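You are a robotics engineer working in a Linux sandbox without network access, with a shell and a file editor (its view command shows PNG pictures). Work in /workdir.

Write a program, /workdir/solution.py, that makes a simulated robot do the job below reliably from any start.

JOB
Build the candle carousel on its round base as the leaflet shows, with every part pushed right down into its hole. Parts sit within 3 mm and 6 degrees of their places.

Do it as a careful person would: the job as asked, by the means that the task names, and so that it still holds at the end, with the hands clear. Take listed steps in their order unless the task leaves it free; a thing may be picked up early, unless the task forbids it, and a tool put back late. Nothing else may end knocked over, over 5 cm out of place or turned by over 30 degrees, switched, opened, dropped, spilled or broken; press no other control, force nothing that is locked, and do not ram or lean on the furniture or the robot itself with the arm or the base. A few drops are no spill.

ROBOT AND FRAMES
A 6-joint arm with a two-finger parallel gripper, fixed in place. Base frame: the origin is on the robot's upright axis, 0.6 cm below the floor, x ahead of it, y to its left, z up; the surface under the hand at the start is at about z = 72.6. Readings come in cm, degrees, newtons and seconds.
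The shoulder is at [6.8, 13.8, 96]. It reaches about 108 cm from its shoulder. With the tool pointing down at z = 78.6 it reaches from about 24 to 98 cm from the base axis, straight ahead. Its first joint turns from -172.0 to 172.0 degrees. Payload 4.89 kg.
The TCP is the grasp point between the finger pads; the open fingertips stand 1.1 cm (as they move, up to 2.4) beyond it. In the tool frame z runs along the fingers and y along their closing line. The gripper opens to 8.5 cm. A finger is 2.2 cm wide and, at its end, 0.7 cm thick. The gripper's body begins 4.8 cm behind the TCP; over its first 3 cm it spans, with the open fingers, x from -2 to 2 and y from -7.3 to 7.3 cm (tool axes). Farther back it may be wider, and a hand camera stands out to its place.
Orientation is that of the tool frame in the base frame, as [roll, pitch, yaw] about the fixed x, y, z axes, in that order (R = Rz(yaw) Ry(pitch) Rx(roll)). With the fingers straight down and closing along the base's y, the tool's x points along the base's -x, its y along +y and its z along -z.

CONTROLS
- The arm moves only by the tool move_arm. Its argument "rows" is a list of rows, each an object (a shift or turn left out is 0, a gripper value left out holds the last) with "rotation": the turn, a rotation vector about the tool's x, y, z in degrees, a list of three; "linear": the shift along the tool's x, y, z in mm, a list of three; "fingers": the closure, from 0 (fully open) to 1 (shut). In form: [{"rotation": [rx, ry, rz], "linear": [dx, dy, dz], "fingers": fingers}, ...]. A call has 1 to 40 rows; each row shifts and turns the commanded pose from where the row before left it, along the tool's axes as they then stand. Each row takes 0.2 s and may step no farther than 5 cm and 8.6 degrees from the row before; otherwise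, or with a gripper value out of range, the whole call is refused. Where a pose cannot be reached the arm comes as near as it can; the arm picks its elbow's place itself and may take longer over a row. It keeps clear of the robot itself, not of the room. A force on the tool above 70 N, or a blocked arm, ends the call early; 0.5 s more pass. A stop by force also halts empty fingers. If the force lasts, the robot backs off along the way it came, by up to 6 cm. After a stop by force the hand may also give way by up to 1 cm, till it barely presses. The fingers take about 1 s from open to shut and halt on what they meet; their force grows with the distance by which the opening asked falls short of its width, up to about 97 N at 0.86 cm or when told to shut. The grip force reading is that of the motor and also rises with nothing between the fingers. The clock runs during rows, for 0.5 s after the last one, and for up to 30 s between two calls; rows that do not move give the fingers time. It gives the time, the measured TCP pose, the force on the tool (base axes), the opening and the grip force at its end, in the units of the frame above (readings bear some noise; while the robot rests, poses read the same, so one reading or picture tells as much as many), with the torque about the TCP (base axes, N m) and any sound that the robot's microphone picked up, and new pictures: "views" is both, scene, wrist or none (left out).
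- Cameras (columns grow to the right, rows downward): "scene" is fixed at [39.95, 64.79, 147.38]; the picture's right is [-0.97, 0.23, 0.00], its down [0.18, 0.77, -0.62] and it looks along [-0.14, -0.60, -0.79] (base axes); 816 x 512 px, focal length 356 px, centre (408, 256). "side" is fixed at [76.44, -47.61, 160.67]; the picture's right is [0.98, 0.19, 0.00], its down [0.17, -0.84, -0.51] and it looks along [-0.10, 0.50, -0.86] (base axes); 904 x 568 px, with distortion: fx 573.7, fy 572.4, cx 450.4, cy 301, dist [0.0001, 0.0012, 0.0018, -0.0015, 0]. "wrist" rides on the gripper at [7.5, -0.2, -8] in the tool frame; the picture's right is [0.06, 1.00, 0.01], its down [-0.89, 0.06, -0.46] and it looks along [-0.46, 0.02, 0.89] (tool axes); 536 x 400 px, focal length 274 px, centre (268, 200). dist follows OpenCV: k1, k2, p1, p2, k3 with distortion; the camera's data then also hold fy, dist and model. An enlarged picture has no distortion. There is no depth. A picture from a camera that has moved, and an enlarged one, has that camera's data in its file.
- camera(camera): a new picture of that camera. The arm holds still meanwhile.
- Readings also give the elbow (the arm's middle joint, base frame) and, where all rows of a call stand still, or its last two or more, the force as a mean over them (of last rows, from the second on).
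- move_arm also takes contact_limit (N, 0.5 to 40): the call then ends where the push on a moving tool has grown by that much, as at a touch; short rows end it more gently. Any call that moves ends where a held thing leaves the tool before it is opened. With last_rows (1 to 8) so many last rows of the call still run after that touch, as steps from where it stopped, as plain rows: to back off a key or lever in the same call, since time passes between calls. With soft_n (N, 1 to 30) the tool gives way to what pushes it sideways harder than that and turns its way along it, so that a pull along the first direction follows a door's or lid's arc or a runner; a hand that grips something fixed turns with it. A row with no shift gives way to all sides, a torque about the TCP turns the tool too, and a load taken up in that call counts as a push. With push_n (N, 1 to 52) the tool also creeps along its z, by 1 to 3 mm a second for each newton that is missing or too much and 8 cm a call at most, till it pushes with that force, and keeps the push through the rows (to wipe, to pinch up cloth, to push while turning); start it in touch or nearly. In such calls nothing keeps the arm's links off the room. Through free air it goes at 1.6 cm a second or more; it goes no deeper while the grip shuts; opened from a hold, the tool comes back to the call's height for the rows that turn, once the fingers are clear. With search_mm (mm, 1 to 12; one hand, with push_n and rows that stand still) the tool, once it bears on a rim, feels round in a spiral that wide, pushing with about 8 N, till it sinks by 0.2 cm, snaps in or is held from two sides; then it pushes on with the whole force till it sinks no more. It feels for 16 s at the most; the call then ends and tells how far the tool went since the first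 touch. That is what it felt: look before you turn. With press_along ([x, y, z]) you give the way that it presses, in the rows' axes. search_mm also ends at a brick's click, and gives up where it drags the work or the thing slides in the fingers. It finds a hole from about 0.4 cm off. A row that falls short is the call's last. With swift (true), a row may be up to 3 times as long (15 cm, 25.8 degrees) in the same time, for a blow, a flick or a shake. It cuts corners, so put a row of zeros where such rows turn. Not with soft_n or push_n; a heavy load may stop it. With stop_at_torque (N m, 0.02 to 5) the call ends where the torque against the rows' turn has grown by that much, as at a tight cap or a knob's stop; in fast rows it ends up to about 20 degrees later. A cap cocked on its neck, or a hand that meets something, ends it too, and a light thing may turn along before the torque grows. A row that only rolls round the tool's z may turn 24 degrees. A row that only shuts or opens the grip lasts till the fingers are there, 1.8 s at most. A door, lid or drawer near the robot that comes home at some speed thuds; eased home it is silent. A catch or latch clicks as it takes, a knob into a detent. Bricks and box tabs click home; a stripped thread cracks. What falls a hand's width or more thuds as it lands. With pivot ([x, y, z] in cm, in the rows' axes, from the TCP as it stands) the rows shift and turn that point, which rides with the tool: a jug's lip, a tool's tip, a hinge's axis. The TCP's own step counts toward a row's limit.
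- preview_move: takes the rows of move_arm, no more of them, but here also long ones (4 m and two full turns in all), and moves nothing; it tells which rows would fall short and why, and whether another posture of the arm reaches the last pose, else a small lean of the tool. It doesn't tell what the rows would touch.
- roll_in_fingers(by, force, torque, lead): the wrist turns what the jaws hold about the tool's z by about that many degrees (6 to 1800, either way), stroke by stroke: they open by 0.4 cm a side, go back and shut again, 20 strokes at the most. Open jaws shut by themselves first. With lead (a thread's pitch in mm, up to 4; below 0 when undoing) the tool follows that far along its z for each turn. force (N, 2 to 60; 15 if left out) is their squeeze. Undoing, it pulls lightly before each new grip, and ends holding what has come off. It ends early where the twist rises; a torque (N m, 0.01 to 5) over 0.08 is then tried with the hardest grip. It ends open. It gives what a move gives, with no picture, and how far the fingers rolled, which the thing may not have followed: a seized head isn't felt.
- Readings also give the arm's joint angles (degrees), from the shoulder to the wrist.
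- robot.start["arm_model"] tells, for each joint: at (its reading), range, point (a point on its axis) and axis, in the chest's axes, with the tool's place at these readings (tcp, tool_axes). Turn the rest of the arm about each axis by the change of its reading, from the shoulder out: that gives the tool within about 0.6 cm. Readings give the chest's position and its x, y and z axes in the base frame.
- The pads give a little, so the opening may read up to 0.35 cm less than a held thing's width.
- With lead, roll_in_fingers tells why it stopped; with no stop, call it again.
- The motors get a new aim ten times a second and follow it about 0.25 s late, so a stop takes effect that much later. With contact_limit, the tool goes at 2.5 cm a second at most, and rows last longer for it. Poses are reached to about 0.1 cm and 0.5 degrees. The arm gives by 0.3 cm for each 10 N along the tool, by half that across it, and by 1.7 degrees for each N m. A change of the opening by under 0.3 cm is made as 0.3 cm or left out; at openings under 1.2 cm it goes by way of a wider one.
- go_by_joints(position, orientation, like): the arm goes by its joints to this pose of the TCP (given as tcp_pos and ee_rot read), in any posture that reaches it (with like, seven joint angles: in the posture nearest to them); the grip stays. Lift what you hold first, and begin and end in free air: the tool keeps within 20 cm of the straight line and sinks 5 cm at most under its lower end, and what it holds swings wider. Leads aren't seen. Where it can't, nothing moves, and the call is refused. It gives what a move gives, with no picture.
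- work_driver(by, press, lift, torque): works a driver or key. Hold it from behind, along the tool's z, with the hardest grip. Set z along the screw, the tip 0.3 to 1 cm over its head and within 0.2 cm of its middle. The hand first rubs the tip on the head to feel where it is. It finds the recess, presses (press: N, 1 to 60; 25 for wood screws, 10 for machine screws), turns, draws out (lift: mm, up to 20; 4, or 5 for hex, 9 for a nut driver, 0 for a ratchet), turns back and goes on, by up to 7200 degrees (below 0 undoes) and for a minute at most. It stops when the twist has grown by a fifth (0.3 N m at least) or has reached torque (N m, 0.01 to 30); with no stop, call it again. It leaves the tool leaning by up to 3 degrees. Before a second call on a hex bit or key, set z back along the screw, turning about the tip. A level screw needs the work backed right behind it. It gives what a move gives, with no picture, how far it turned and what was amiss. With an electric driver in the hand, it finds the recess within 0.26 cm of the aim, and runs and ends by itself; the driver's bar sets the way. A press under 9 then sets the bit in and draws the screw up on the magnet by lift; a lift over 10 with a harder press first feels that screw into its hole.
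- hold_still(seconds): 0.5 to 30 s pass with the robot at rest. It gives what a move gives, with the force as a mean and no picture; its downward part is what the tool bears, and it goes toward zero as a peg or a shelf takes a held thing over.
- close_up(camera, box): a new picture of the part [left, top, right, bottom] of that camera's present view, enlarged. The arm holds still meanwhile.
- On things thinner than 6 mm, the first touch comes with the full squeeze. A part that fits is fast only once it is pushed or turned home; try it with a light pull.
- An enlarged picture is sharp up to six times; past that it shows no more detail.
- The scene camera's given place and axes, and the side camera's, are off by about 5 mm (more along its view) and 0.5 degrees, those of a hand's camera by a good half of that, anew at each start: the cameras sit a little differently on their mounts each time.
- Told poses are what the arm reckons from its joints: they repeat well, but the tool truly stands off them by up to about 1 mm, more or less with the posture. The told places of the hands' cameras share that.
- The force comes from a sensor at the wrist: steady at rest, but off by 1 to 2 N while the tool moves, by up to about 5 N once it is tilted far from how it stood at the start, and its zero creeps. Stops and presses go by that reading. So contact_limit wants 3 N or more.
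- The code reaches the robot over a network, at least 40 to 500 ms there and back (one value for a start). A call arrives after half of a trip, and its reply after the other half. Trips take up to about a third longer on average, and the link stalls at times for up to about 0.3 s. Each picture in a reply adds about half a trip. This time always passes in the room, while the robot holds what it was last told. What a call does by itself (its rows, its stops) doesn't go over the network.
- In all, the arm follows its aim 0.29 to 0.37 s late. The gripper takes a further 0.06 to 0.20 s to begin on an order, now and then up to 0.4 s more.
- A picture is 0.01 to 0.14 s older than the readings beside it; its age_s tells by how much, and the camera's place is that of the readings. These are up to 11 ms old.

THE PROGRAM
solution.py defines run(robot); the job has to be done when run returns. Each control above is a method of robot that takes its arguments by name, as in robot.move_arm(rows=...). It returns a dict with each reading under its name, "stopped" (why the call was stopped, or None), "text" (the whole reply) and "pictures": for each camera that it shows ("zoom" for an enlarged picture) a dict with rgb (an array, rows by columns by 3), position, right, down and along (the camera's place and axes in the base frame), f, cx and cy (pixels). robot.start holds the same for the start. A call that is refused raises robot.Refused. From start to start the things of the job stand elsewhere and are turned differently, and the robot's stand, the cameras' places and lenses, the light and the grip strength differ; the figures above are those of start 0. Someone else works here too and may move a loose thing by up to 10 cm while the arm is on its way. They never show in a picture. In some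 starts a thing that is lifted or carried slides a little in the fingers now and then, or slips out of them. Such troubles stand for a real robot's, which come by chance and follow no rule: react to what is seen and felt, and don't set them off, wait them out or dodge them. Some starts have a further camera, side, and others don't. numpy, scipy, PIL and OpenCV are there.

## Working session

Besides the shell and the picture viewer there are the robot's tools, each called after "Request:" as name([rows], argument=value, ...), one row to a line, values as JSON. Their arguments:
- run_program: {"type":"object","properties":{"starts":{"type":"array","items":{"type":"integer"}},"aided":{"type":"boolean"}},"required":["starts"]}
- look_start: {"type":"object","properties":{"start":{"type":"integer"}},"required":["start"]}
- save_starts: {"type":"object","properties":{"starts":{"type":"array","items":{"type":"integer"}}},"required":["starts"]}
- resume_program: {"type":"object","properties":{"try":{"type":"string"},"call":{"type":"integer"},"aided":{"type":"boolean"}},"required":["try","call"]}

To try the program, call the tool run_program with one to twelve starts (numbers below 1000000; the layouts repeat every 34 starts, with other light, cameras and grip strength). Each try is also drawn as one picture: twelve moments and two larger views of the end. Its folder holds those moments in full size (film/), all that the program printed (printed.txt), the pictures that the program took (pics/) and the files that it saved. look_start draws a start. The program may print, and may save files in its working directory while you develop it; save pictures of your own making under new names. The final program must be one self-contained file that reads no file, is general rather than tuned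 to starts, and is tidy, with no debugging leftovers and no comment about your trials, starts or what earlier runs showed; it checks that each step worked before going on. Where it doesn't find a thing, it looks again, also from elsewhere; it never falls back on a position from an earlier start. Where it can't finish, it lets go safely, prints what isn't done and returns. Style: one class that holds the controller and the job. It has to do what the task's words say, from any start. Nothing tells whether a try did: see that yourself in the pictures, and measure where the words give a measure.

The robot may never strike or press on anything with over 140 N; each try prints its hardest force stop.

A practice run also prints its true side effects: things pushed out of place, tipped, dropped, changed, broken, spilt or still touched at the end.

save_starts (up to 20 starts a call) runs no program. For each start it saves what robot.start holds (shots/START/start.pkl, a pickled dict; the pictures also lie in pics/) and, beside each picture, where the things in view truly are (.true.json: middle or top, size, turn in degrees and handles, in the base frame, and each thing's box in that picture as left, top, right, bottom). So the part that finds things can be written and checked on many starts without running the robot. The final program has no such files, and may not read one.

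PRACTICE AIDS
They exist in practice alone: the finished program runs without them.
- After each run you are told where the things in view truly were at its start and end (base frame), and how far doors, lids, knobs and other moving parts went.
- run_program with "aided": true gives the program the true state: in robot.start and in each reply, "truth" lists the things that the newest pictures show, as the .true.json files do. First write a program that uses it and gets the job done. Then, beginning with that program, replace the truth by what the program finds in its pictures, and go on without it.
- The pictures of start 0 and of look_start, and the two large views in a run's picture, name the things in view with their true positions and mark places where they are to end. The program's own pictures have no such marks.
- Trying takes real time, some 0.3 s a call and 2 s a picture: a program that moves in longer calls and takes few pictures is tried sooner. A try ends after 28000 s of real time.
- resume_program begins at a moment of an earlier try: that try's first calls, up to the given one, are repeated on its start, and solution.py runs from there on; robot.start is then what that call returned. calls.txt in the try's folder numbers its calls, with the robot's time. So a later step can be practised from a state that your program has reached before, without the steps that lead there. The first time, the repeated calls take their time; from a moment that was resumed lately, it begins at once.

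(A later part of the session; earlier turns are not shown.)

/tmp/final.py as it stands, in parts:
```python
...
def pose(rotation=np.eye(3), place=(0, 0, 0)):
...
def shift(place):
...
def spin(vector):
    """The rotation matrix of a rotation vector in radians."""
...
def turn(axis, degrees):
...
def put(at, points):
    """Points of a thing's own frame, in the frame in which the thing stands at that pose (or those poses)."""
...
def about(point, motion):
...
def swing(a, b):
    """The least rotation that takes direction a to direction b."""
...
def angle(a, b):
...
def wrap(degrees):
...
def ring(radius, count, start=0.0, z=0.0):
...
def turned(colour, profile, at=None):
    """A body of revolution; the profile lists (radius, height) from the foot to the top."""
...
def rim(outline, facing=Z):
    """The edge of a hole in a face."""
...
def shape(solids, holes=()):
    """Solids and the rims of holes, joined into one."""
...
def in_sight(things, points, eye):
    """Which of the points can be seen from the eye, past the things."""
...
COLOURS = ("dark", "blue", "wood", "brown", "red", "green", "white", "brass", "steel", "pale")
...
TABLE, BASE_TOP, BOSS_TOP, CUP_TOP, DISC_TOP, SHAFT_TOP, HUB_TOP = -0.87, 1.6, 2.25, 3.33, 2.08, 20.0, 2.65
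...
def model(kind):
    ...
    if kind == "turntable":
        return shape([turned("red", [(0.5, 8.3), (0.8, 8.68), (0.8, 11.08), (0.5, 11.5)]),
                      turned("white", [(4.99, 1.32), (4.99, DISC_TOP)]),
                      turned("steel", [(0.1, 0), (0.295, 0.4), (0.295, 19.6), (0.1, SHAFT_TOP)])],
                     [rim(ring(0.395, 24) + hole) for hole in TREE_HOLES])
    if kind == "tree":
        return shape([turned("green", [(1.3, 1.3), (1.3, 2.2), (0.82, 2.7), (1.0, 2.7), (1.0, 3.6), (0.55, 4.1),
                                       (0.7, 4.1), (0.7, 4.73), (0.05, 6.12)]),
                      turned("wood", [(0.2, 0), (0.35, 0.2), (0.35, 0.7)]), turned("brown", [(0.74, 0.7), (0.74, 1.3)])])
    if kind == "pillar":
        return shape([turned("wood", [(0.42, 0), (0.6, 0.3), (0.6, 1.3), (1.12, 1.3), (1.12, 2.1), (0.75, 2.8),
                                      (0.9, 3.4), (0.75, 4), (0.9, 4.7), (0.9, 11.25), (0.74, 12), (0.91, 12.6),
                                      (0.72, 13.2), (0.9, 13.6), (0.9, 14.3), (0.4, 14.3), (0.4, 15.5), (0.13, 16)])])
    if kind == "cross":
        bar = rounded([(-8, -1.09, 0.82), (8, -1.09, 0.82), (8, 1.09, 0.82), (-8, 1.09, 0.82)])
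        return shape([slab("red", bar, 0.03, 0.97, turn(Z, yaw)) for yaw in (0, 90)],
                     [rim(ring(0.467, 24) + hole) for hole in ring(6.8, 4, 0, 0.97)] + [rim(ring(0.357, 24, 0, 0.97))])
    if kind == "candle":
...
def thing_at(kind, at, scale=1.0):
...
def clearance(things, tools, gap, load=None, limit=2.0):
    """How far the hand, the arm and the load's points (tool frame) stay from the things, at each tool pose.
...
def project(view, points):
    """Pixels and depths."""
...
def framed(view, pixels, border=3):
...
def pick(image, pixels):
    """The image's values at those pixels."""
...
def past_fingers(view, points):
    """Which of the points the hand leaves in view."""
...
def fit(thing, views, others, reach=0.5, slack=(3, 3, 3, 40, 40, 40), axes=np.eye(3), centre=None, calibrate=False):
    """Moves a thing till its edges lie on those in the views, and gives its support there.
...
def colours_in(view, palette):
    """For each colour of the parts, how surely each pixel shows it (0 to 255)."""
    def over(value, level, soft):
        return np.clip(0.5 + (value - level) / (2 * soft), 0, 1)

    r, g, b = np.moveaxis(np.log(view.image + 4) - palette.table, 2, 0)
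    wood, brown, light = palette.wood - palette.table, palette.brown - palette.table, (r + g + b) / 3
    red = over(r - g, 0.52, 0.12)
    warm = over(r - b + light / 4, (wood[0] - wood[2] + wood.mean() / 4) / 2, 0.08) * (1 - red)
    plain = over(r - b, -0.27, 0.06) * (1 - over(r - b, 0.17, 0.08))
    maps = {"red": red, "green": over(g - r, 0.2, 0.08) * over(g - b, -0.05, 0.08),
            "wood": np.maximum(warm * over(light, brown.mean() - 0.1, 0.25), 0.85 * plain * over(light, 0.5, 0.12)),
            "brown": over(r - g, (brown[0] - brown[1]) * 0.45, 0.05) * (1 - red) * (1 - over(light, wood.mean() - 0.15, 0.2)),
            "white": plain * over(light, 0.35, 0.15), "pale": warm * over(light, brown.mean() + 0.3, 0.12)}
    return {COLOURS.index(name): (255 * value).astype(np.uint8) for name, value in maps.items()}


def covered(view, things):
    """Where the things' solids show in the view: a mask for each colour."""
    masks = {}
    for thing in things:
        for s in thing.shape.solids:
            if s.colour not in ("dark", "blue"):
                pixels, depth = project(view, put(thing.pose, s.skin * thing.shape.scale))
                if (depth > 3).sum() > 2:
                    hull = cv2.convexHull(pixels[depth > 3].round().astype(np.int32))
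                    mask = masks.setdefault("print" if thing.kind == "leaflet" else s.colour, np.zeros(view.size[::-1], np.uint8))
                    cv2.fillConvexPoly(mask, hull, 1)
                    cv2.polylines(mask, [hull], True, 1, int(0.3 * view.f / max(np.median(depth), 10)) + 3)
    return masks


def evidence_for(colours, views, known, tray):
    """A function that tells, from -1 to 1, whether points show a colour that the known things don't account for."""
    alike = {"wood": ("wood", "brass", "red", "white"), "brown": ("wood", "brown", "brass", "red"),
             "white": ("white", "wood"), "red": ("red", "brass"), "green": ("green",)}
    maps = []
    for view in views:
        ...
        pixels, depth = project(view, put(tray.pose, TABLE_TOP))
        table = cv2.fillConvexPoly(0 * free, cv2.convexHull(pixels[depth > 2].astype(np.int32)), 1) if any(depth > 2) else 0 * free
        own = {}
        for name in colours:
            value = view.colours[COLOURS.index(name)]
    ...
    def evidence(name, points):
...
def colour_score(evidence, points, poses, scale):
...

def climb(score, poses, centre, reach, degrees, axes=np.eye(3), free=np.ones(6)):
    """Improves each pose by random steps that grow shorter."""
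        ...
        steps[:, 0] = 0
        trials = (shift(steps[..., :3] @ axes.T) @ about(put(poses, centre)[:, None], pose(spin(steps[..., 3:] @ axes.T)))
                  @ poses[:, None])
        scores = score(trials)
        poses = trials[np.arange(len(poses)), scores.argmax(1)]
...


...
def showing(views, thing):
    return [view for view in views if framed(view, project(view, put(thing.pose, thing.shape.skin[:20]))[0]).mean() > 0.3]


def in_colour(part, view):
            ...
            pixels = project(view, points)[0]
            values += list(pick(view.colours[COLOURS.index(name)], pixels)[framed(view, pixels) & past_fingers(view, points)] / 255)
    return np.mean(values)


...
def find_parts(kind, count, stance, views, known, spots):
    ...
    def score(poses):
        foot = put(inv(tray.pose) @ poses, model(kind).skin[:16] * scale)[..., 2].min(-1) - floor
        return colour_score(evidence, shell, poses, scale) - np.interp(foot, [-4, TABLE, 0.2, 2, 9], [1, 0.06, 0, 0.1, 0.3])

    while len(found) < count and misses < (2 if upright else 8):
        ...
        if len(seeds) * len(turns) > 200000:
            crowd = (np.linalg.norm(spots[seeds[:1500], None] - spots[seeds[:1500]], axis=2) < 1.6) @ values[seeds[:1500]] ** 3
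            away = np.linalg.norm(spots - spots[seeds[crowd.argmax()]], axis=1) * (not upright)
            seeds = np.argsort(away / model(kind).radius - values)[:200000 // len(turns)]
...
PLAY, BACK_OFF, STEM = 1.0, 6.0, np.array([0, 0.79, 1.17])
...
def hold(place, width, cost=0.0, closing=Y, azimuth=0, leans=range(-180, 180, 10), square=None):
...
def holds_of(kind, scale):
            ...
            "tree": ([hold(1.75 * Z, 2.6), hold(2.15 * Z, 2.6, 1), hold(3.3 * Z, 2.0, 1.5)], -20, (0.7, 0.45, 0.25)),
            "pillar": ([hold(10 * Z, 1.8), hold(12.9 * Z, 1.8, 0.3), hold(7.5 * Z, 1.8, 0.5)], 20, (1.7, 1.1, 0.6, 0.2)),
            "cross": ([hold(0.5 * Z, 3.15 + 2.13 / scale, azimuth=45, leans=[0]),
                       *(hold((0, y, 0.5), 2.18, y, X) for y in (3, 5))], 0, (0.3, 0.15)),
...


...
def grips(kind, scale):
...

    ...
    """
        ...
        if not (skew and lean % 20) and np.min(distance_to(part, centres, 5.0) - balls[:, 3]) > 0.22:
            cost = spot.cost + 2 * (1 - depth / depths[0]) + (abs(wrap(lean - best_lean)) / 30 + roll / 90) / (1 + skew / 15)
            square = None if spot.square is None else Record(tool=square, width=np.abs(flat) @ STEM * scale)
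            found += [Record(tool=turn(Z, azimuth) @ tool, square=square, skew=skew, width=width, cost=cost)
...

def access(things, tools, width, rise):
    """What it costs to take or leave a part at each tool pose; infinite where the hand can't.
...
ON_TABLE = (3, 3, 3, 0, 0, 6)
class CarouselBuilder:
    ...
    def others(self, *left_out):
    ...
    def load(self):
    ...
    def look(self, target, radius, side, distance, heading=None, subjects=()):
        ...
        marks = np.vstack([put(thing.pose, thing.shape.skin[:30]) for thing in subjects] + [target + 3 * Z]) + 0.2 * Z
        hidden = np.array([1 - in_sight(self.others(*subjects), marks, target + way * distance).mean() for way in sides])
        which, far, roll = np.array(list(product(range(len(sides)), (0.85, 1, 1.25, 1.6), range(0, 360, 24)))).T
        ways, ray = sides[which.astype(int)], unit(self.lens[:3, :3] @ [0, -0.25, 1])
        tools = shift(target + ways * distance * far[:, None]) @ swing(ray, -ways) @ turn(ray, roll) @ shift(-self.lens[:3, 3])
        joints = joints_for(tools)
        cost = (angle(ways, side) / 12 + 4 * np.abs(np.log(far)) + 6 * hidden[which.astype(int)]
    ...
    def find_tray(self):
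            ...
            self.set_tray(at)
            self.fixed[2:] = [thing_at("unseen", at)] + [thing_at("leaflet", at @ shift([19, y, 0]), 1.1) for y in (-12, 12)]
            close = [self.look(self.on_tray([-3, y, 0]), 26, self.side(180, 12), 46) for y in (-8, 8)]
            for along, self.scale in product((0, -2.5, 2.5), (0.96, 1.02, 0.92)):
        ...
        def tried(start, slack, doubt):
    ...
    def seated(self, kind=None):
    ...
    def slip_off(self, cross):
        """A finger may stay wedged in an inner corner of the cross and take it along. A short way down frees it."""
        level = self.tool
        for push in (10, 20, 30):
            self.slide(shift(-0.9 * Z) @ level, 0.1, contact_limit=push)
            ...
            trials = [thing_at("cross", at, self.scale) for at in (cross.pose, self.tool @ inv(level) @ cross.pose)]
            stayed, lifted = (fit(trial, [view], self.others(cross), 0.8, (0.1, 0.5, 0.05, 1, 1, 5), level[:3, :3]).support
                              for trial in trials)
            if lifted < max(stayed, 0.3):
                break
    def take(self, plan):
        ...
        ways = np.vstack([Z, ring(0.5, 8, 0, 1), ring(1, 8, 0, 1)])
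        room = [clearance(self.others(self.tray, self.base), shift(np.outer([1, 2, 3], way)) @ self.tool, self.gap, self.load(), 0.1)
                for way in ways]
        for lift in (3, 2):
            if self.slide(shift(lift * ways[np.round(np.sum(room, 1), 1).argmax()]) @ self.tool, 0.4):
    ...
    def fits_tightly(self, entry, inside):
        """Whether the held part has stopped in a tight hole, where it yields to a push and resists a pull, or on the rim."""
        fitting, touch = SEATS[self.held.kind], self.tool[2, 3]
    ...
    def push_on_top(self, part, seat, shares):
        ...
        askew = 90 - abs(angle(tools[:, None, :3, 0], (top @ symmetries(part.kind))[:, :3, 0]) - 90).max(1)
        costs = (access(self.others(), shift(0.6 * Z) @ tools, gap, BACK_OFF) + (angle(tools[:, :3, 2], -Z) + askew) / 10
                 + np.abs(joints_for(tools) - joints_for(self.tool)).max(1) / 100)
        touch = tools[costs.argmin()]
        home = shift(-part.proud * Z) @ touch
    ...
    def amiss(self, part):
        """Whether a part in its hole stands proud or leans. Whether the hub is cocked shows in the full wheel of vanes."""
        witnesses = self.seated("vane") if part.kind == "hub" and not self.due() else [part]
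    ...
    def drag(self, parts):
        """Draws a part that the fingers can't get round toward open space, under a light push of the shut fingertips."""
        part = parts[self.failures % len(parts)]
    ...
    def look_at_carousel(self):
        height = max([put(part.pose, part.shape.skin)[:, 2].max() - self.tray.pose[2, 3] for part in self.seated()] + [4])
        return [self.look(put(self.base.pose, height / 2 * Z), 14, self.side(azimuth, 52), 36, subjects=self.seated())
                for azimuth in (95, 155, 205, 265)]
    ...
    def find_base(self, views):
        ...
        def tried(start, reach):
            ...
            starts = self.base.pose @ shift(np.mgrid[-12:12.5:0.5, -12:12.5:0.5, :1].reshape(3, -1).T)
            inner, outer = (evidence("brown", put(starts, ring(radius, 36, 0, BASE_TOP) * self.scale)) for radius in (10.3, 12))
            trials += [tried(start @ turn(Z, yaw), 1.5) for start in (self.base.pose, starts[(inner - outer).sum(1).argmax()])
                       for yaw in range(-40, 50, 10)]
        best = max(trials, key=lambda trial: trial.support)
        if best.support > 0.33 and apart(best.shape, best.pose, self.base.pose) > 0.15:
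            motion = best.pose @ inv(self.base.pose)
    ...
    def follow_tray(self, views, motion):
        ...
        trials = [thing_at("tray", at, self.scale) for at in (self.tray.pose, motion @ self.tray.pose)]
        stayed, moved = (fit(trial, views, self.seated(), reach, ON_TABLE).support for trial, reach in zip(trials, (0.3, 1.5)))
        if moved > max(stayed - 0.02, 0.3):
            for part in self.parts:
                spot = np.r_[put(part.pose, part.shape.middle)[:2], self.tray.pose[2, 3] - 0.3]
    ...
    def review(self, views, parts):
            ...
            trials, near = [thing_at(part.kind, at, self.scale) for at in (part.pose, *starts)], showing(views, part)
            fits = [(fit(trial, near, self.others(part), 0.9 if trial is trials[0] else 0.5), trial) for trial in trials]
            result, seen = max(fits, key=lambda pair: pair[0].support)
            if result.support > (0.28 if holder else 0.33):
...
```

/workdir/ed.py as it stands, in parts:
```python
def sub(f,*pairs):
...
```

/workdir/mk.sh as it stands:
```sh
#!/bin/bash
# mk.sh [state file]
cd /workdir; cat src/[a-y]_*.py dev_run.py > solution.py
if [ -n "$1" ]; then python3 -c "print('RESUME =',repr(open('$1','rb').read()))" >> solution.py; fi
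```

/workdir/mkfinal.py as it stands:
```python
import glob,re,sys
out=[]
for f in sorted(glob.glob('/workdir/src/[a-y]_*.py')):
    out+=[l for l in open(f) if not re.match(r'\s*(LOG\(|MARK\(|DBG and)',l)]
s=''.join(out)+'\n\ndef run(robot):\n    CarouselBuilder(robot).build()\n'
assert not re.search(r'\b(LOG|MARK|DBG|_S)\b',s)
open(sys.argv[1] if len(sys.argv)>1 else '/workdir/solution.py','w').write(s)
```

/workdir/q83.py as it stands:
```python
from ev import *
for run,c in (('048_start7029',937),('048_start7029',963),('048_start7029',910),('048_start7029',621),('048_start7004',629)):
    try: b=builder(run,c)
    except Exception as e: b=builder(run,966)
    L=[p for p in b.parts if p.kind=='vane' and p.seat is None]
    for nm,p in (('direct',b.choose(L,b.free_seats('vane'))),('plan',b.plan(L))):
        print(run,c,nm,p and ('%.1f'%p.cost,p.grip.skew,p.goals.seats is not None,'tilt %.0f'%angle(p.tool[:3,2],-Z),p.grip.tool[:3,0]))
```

```bash
cd /workdir && python3 - <<'E'
from ed import sub
sub('b','''(0.35, 0.7)]), turned("brown", [(0.74''','''(0.35, 0.7)]),
                      turned("brown", [(0.74''')
sub('e',
'''    maps = {"red": red,''','''    dim = 1 - over(light, wood.mean() - 0.15, 0.2)
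    maps = {"red": red,''',
''' * (1 - red) * (1 - over(light, wood.mean() - 0.15, 0.2)),''',''' * (1 - red) * dim,''',
'''                    mask = masks.setdefault("print" if thing.kind == "leaflet" else s.colour, np.zeros(view.size[::-1], np.uint8))
''','''                    colour = "print" if thing.kind == "leaflet" else s.colour
                    mask = masks.setdefault(colour, np.zeros(view.size[::-1], np.uint8))
''',
'''        table = cv2.fillConvexPoly(0 * free, cv2.convexHull(pixels[depth > 2].astype(np.int32)), 1) if any(depth > 2) else 0 * free
        own = {}
''','''        table, own = 0 * free, {}
        if any(depth > 2):
            cv2.fillConvexPoly(table, cv2.convexHull(pixels[depth > 2].astype(np.int32)), 1)
''',
'''        trials = (shift(steps[..., :3] @ axes.T) @ about(put(poses, centre)[:, None], pose(spin(steps[..., 3:] @ axes.T)))
                  @ poses[:, None])
''','''        trials = shift(steps[..., :3]) @ about(put(poses, centre)[:, None], pose(spin(steps[..., 3:]))) @ poses[:, None]
''',
"def climb(score, poses, centre, reach, degrees, axes=np.eye(3), free=np.ones(6)):","def climb(score, poses, centre, reach, degrees, free):",
'''    return [view for view in views if framed(view, project(view, put(thing.pose, thing.shape.skin[:20]))[0]).mean() > 0.3]
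''','''    marks = put(thing.pose, thing.shape.skin[:20])
    return [view for view in views if framed(view, project(view, marks)[0]).mean() > 0.3]
''',
'''            values += list(pick(view.colours[COLOURS.index(name)], pixels)[framed(view, pixels) & past_fingers(view, points)] / 255)
''','''            seen = framed(view, pixels) & past_fingers(view, points)
            values += list(pick(view.colours[COLOURS.index(name)], pixels)[seen] / 255)
''',
'''        return colour_score(evidence, shell, poses, scale) - np.interp(foot, [-4, TABLE, 0.2, 2, 9], [1, 0.06, 0, 0.1, 0.3])
''','''        unlikely = np.interp(foot, [-4, TABLE, 0.2, 2, 9], [1, 0.06, 0, 0.1, 0.3])
        return colour_score(evidence, shell, poses, scale) - unlikely
''',
'''            crowd = (np.linalg.norm(spots[seeds[:1500], None] - spots[seeds[:1500]], axis=2) < 1.6) @ values[seeds[:1500]] ** 3
''','''            top = seeds[:1500]
            crowd = (np.linalg.norm(spots[top, None] - spots[top], axis=2) < 1.6) @ values[top] ** 3
''')
sub('g',
'''hold(7.5 * Z, 1.8, 0.5)], 20, (1.7, 1.1, 0.6, 0.2)),''','''hold(7.5 * Z, 1.8, 0.5)], 20,
                       (1.7, 1.1, 0.6, 0.2)),''',
'''            cost = spot.cost + 2 * (1 - depth / depths[0]) + (abs(wrap(lean - best_lean)) / 30 + roll / 90) / (1 + skew / 15)
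''','''            odd = abs(wrap(lean - best_lean)) / 30 + roll / 90
            cost = spot.cost + 2 * (1 - depth / depths[0]) + odd / (1 + skew / 15)
''')
sub('m',
'''        hidden = np.array([1 - in_sight(self.others(*subjects), marks, target + way * distance).mean() for way in sides])
''','''        hidden = 1 - np.mean([in_sight(self.others(*subjects), marks, target + way * distance) for way in sides], 1)
''',
'''        tools = shift(target + ways * distance * far[:, None]) @ swing(ray, -ways) @ turn(ray, roll) @ shift(-self.lens[:3, 3])
''','''        eyes = target + ways * distance * far[:, None]
        tools = shift(eyes) @ swing(ray, -ways) @ turn(ray, roll) @ shift(-self.lens[:3, 3])
''',
'''            self.fixed[2:] = [thing_at("unseen", at)] + [thing_at("leaflet", at @ shift([19, y, 0]), 1.1) for y in (-12, 12)]
''','''            leaflets = [thing_at("leaflet", at @ shift([19, y, 0]), 1.1) for y in (-12, 12)]
            self.fixed[2:] = [thing_at("unseen", at), *leaflets]
''')
sub('n',
'''            stayed, lifted = (fit(trial, [view], self.others(cross), 0.8, (0.1, 0.5, 0.05, 1, 1, 5), level[:3, :3]).support
                              for trial in trials)
''','''            stayed, lifted = (fit(trial, [view], others, 0.8, slack, level[:3, :3]).support for trial in trials)
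''',
'''        level = self.tool
        for push in (10, 20, 30):''','''        level, others, slack = self.tool, self.others(cross), (0.1, 0.5, 0.05, 1, 1, 5)
        for push in (10, 20, 30):''',
'''        room = [clearance(self.others(self.tray, self.base), shift(np.outer([1, 2, 3], way)) @ self.tool, self.gap, self.load(), 0.1)
                for way in ways]
''','''        things, load = self.others(self.tray, self.base), self.load()
        room = [clearance(things, shift(np.outer([1, 2, 3], way)) @ self.tool, self.gap, load, 0.1) for way in ways]
''',
'''"""Whether the held part has stopped in a tight hole, where it yields to a push and resists a pull, or on the rim."""''',
'''"""Whether the held part is in a tight hole, where it yields to a push and resists a pull, or on the rim."""''',
'''        costs = (access(self.others(), shift(0.6 * Z) @ tools, gap, BACK_OFF) + (angle(tools[:, :3, 2], -Z) + askew) / 10
                 + np.abs''','''        costs = (access(self.others(), shift(0.6 * Z) @ tools, gap, BACK_OFF)
                 + (angle(tools[:, :3, 2], -Z) + askew) / 10
                 + np.abs''',
'''"""Whether a part in its hole stands proud or leans. Whether the hub is cocked shows in the full wheel of vanes."""''',
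'''"""Whether a part in its hole stands proud or leans. A cocked hub shows best in the full wheel of vanes."""''',
'''"""Draws a part that the fingers can't get round toward open space, under a light push of the shut fingertips."""''',
'''"""Draws a part that the fingers can't get round toward open space, under a light push of the fingertips."""''',
'''        height = max([put(part.pose, part.shape.skin)[:, 2].max() - self.tray.pose[2, 3] for part in self.seated()] + [4])
''','''        tops = [put(part.pose, part.shape.skin)[:, 2].max() - self.tray.pose[2, 3] for part in self.seated()]
        height = max([4, *tops])
''',
'''            inner, outer = (evidence("brown", put(starts, ring(radius, 36, 0, BASE_TOP) * self.scale)) for radius in (10.3, 12))
            trials += [tried(start @ turn(Z, yaw), 1.5) for start in (self.base.pose, starts[(inner - outer).sum(1).argmax()])
                       for yaw in range(-40, 50, 10)]
''','''            inner, outer = (evidence("brown", put(starts, ring(radius, 36, 0, BASE_TOP) * self.scale))
                            for radius in (10.3, 12))
            starts = self.base.pose, starts[(inner - outer).sum(1).argmax()]
            trials += [tried(start @ turn(Z, yaw), 1.5) for start in starts for yaw in range(-40, 50, 10)]
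''',
'''        stayed, moved = (fit(trial, views, self.seated(), reach, ON_TABLE).support for trial, reach in zip(trials, (0.3, 1.5)))
''','''        stayed, moved = (fit(trial, views, self.seated(), reach, ON_TABLE).support
                         for trial, reach in zip(trials, (0.3, 1.5)))
''',
'''            fits = [(fit(trial, near, self.others(part), 0.9 if trial is trials[0] else 0.5), trial) for trial in trials]
''','''            fits = [(fit(trial, near, self.others(part), 0.5 if i else 0.9), trial) for i, trial in enumerate(trials)]
''')
E
python3 mkfinal.py /tmp/final.py; awk 'length>120 {print $0}' /tmp/final.py; grep -n "climb(" /tmp/final.py
cat > lint.py <<'E'
import ast,sys,re
src=open(sys.argv[1]).read(); t=ast.parse(src)
for f in ast.walk(t):
    if isinstance(f,ast.FunctionDef):
        st={n.id for n in ast.walk(f) if isinstance(n,ast.Name) and isinstance(n.ctx,ast.Store)}|{a.arg for a in f.args.args}
        ld={n.id for n in ast.walk(f) if isinstance(n,ast.Name) and isinstance(n.ctx,ast.Load)}
        u=st-ld-{'_','self'}
        if u: print('unused',f.name,u)
        if len(re.findall(r'\b'+f.name+r'\b',src))<2 and f.name not in('run','__init__'): print('uncalled',f.name)
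for n in t.body:
    if isinstance(n,ast.Assign):
        for x in ast.walk(n.targets[0]):
            if isinstance(x,ast.Name) and len(re.findall(r'\b'+x.id+r'\b',src))<2: print('const',x.id)
for a in set(re.findall(r'self\.(\w+)',src)):
    if len(re.findall(r'self\.'+a+r'\b',src))<2 and 'def '+a not in src: print('attr',a)
E
python3 lint.py /tmp/final.py; sed -n 110,277p src/a_geometry.py
```

```text
836:def climb(score, poses, centre, reach, degrees, free):
931:        poses, scores = climb(score, poses[distinct(kind, poses, 20, 1.0 + upright)], anchor, 0.35, 7, free=free)
        along = np.clip((grid - a) @ (b - a) / max((b - a) @ (b - a), 1e-12), 0, 1)
        nearest = np.minimum(nearest, np.linalg.norm(grid - a - along[..., None] * (b - a), axis=-1))
        if a[1] != b[1]:
            crossing = a[0] + (grid[..., 1] - a[1]) * (b[0] - a[0]) / (b[1] - a[1])
            inside ^= ((a[1] > grid[..., 1]) != (b[1] > grid[..., 1])) & (grid[..., 0] < crossing)
    table = np.where(inside, -nearest, nearest)

    def distance(u, v):
        u, v = (u - low[0]) / cell, (v - low[1]) / cell
        i, j = np.clip(u, 0, size[0] - 1), np.clip(v, 0, size[1] - 1)
        return table[(i + 0.5).astype(int), (j + 0.5).astype(int)] + cell * np.hypot(u - i, v - j)
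    return distance


def solid(colour, distance, edges, at):
    at = np.eye(4) if at is None else at
    back = inv(at)
    edges[:, :3] = put(at, edges[:, :3])
    edges[:, 3:12] = (edges[:, 3:12].reshape(-1, 3) @ at[:3, :3].T).reshape(-1, 9)
    return Record(colour=colour, distance=lambda p: distance(put(back, p)), edges=edges,
                  skin=spread_out(edges[:, :3], 200), low=edges[:, :3].min(0), high=edges[:, :3].max(0))


def turned(colour, profile, at=None):
    """A body of revolution; the profile lists (radius, height) from the foot to the top."""
    profile = np.array(profile, float)
    whole = np.vstack([[0, profile[0, 1]], profile, [0, profile[-1, 1]]])
    normals = unit(np.diff(whole, axis=0)[:, ::-1] * [1, -1])
    count = int(np.clip(profile[:, 0].max() * 20, 40, 120)) // 4 * 4
    spokes, between = ring(1, count), ring(1, count, 180 / count)
    circles = [r * spokes + z * Z for r, z in profile]
    edges = []
    for i, circle in enumerate(circles):
        below, above = normals[i], normals[i + 1]
        convex, sharp = below[0] * above[1] > below[1] * above[0], below @ above < 0.82
        if convex or sharp:
            edges.append(edge_rows(circle, np.roll(circle, -1, 0), below[0] * between + below[1] * Z,
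                                   above[0] * between + above[1] * Z,
                                   FOLD if not convex else RIDGE if sharp else ROUND, 1.0))
        if i + 1 < len(circles) and abs(above[0]) > 0.05:
            faces = above[0] * between + above[1] * Z
            edges.append(edge_rows(circle, circles[i + 1], faces, np.roll(faces, 1, 0), ROUND))
    flat = lru_cache(None)(lambda: outline_distance(np.vstack([profile, profile[::-1] * [-1, 1]])))
    return solid(colour, lambda p: flat()(np.hypot(p[:, 0], p[:, 1]), p[:, 2]), np.vstack(edges), at)


def slab(colour, outline, bottom, top, at=None, flat=None, step=EDGE_STEP):
    """A convex outline, anticlockwise, drawn out between two heights."""
    outline = np.array(outline, float)
    lower, upper = (np.c_[outline, np.full(len(outline), z)] for z in (bottom, top))
    sides = unit(np.cross(np.roll(lower, -1, 0) - lower, Z))
    edges = [edge_rows(lower, np.roll(lower, -1, 0), -Z, sides, RIDGE, step),
             edge_rows(upper, np.roll(upper, -1, 0), Z, sides, RIDGE, step),
             edge_rows(lower, upper, sides, np.roll(sides, 1, 0), RIDGE if len(outline) == 4 else ROUND, step)]
    table = lru_cache(None)(lambda: flat or outline_distance(outline))

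    def distance(p):
        return corner_distance(table()(p[:, 0], p[:, 1]), np.maximum(bottom - p[:, 2], p[:, 2] - top))
    return solid(colour, distance, np.vstack(edges), at)


def corner_distance(a, b):
    return np.hypot(np.maximum(a, 0), np.maximum(b, 0)) + np.minimum(np.maximum(a, b), 0)


def box(colour, x0, x1, y0, y1, z0, z1, at=None):
    return slab(colour, [(x0, y0), (x1, y0), (x1, y1), (x0, y1)], z0, z1, at,
                lambda x, y: corner_distance(np.maximum(x0 - x, x - x1), np.maximum(y0 - y, y - y1)),
                max(EDGE_STEP, max(x1 - x0, y1 - y0, z1 - z0) / 50))


def rounded(corners):
    """An outline from corners (x, y, radius)."""
    corners, points = np.array(corners, float), []
    for before, (*corner, radius), after in zip(np.roll(corners, 1, 0), corners, np.roll(corners, -1, 0)):
        a, b = unit(before[:2] - corner), unit(after[:2] - corner)
        half = np.arccos(a @ b) / 2
        centre = corner + unit(a + b) * radius / np.sin(half)
        first, last = (corner + side * radius / np.tan(half) - centre for side in (a, b))
        points += [centre + radius * unit(first + (last - first) * t) for t in np.linspace(0, 1, 7 if radius else 1)]
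    return points


def rim(outline, facing=Z):
    """The edge of a hole in a face."""
    following = np.roll(outline, -1, 0)
    walls = unit(np.cross(Z, following - outline))
    return edge_rows(outline, following, facing, walls, RIM)


def shape(solids, holes=()):
    """Solids and the rims of holes, joined into one."""
    edges = np.vstack([np.c_[s.edges, np.full(len(s.edges), COLOURS.index(s.colour))] for s in solids]
                      + [np.c_[hole, np.zeros(len(hole))] for hole in holes])
    points = edges[:, :3]
    middle = (points.min(0) + points.max(0)) / 2
    return Record(solids=solids, scale=1.0, middle=middle, radius=np.linalg.norm(points - middle, axis=1).max() + 0.2,
                  skin=spread_out(points, 160), points=points, along=edges[:, 3:6], first=edges[:, 6:9],
                  second=edges[:, 9:12], sort=edges[:, 12].astype(int), length=edges[:, 13],
                  colour=edges[:, 14].astype(int))


def spread_out(points, count):
    """So many of the points, each as far as can be from those before it."""
    gaps, chosen = np.linalg.norm(points - points.mean(0), axis=1) + 1e3, []
    for _ in range(count):
        chosen.append(points[gaps.argmax()])
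        gaps = np.minimum(gaps, np.linalg.norm(points - chosen[-1], axis=1))
    return np.array(chosen)


def distance_to(things, points, limit):
    """Signed distances of points from the nearest of the things; exact up to the limit."""
    flat = points.reshape(-1, 3)
    limit = np.broadcast_to(limit, points.shape[:-1]).ravel()
    nearest = limit.astype(float)
    if not len(flat):
        return nearest.reshape(points.shape[:-1])
    low, high, most = flat.min(0), flat.max(0), limit.max()
    squares = np.einsum("ij,ij->i", flat, flat)
    for thing in things:
        form = thing.shape
        middle = put(thing.pose, form.middle)
        if np.linalg.norm(middle - np.clip(middle, low, high)) > form.radius + most:
            continue
        near = np.flatnonzero(squares - flat @ (2 * middle) + middle @ middle < (form.radius + limit) ** 2)
        own = (flat[near] - thing.pose[:3, 3]) @ thing.pose[:3, :3] / form.scale
        (x, y, z), margin = own.T.copy(), limit[near] / form.scale
        for s in form.solids:
            outside = np.maximum(s.low[2] - z, z - s.high[2])
            for column, axis in ((x, 0), (y, 1)):
                outside = np.maximum(outside, np.maximum(s.low[axis] - column, column - s.high[axis]))
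            close = np.flatnonzero(outside < margin)
            if len(close):
                nearest[near[close]] = np.minimum(nearest[near[close]], s.distance(own[close]) * form.scale)
    return nearest.reshape(points.shape[:-1])


def in_sight(things, points, eye):
    """Which of the points can be seen from the eye, past the things."""
    if not len(points):
        return np.zeros(0, bool)
    way, centre = unit(eye - points), points.mean(0)
    middles = np.array([put(thing.pose, thing.shape.middle) for thing in things]) - centre
    line = eye - centre
    beside = np.linalg.norm(middles - np.clip(middles @ line / (line @ line), 0, 1)[:, None] * line, axis=1)
    beside -= np.linalg.norm(points - centre, axis=1).max()
    things = [thing for thing, gap in zip(things, beside) if gap < thing.shape.radius]
    gone, seen = np.full(len(points), 0.15), np.ones(len(points), bool)
    going, length = np.arange(len(points)), np.linalg.norm(eye - points, axis=1)
    for step in range(22):
        free = distance_to(things, points[going] + way[going] * gone[going, None], 1.0 + step)
        seen[going[free < 0]] = False
        gone[going] += np.maximum(free, 0) + 0.12 + 0.03 * step
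        going = going[(free >= 0) & (gone[going] < length[going] - 1)]
        if not len(going):
            break
    return seen


def resized(form, factor):
    lengths = ("scale", "middle", "radius", "skin", "points", "length")
    return Record(**{**vars(form), **{name: getattr(form, name) * factor for name in lengths}})


def apart(form, a, b):
    """How far a thing's points move at the most between two poses."""
    return np.linalg.norm(put(a, form.skin[:24]) - put(b, form.skin[:24]), axis=-1).max(-1)
```

```bash
cd /workdir && ./mk.sh && rm -rf /tmp/src_050 && cp -r src /tmp/src_050 && OMP_NUM_THREADS=1 python3 q83.py | head -3 && df -h /workdir | tail -1 && du -sh runs
```

```text
048_start7029 937 direct ('6.9', np.float64(24.99999999999999), True, 'tilt 11', array([1., 0., 0.]))
048_start7029 937 plan ('6.9', np.float64(24.99999999999999), True, 'tilt 11', array([1., 0., 0.]))
048_start7029 963 direct ('4.9', np.float64(0.0), True, 'tilt 31', array([1., 0., 0.]))
/dev/vda        252G   14G   68G  18% /
13G	runs
```

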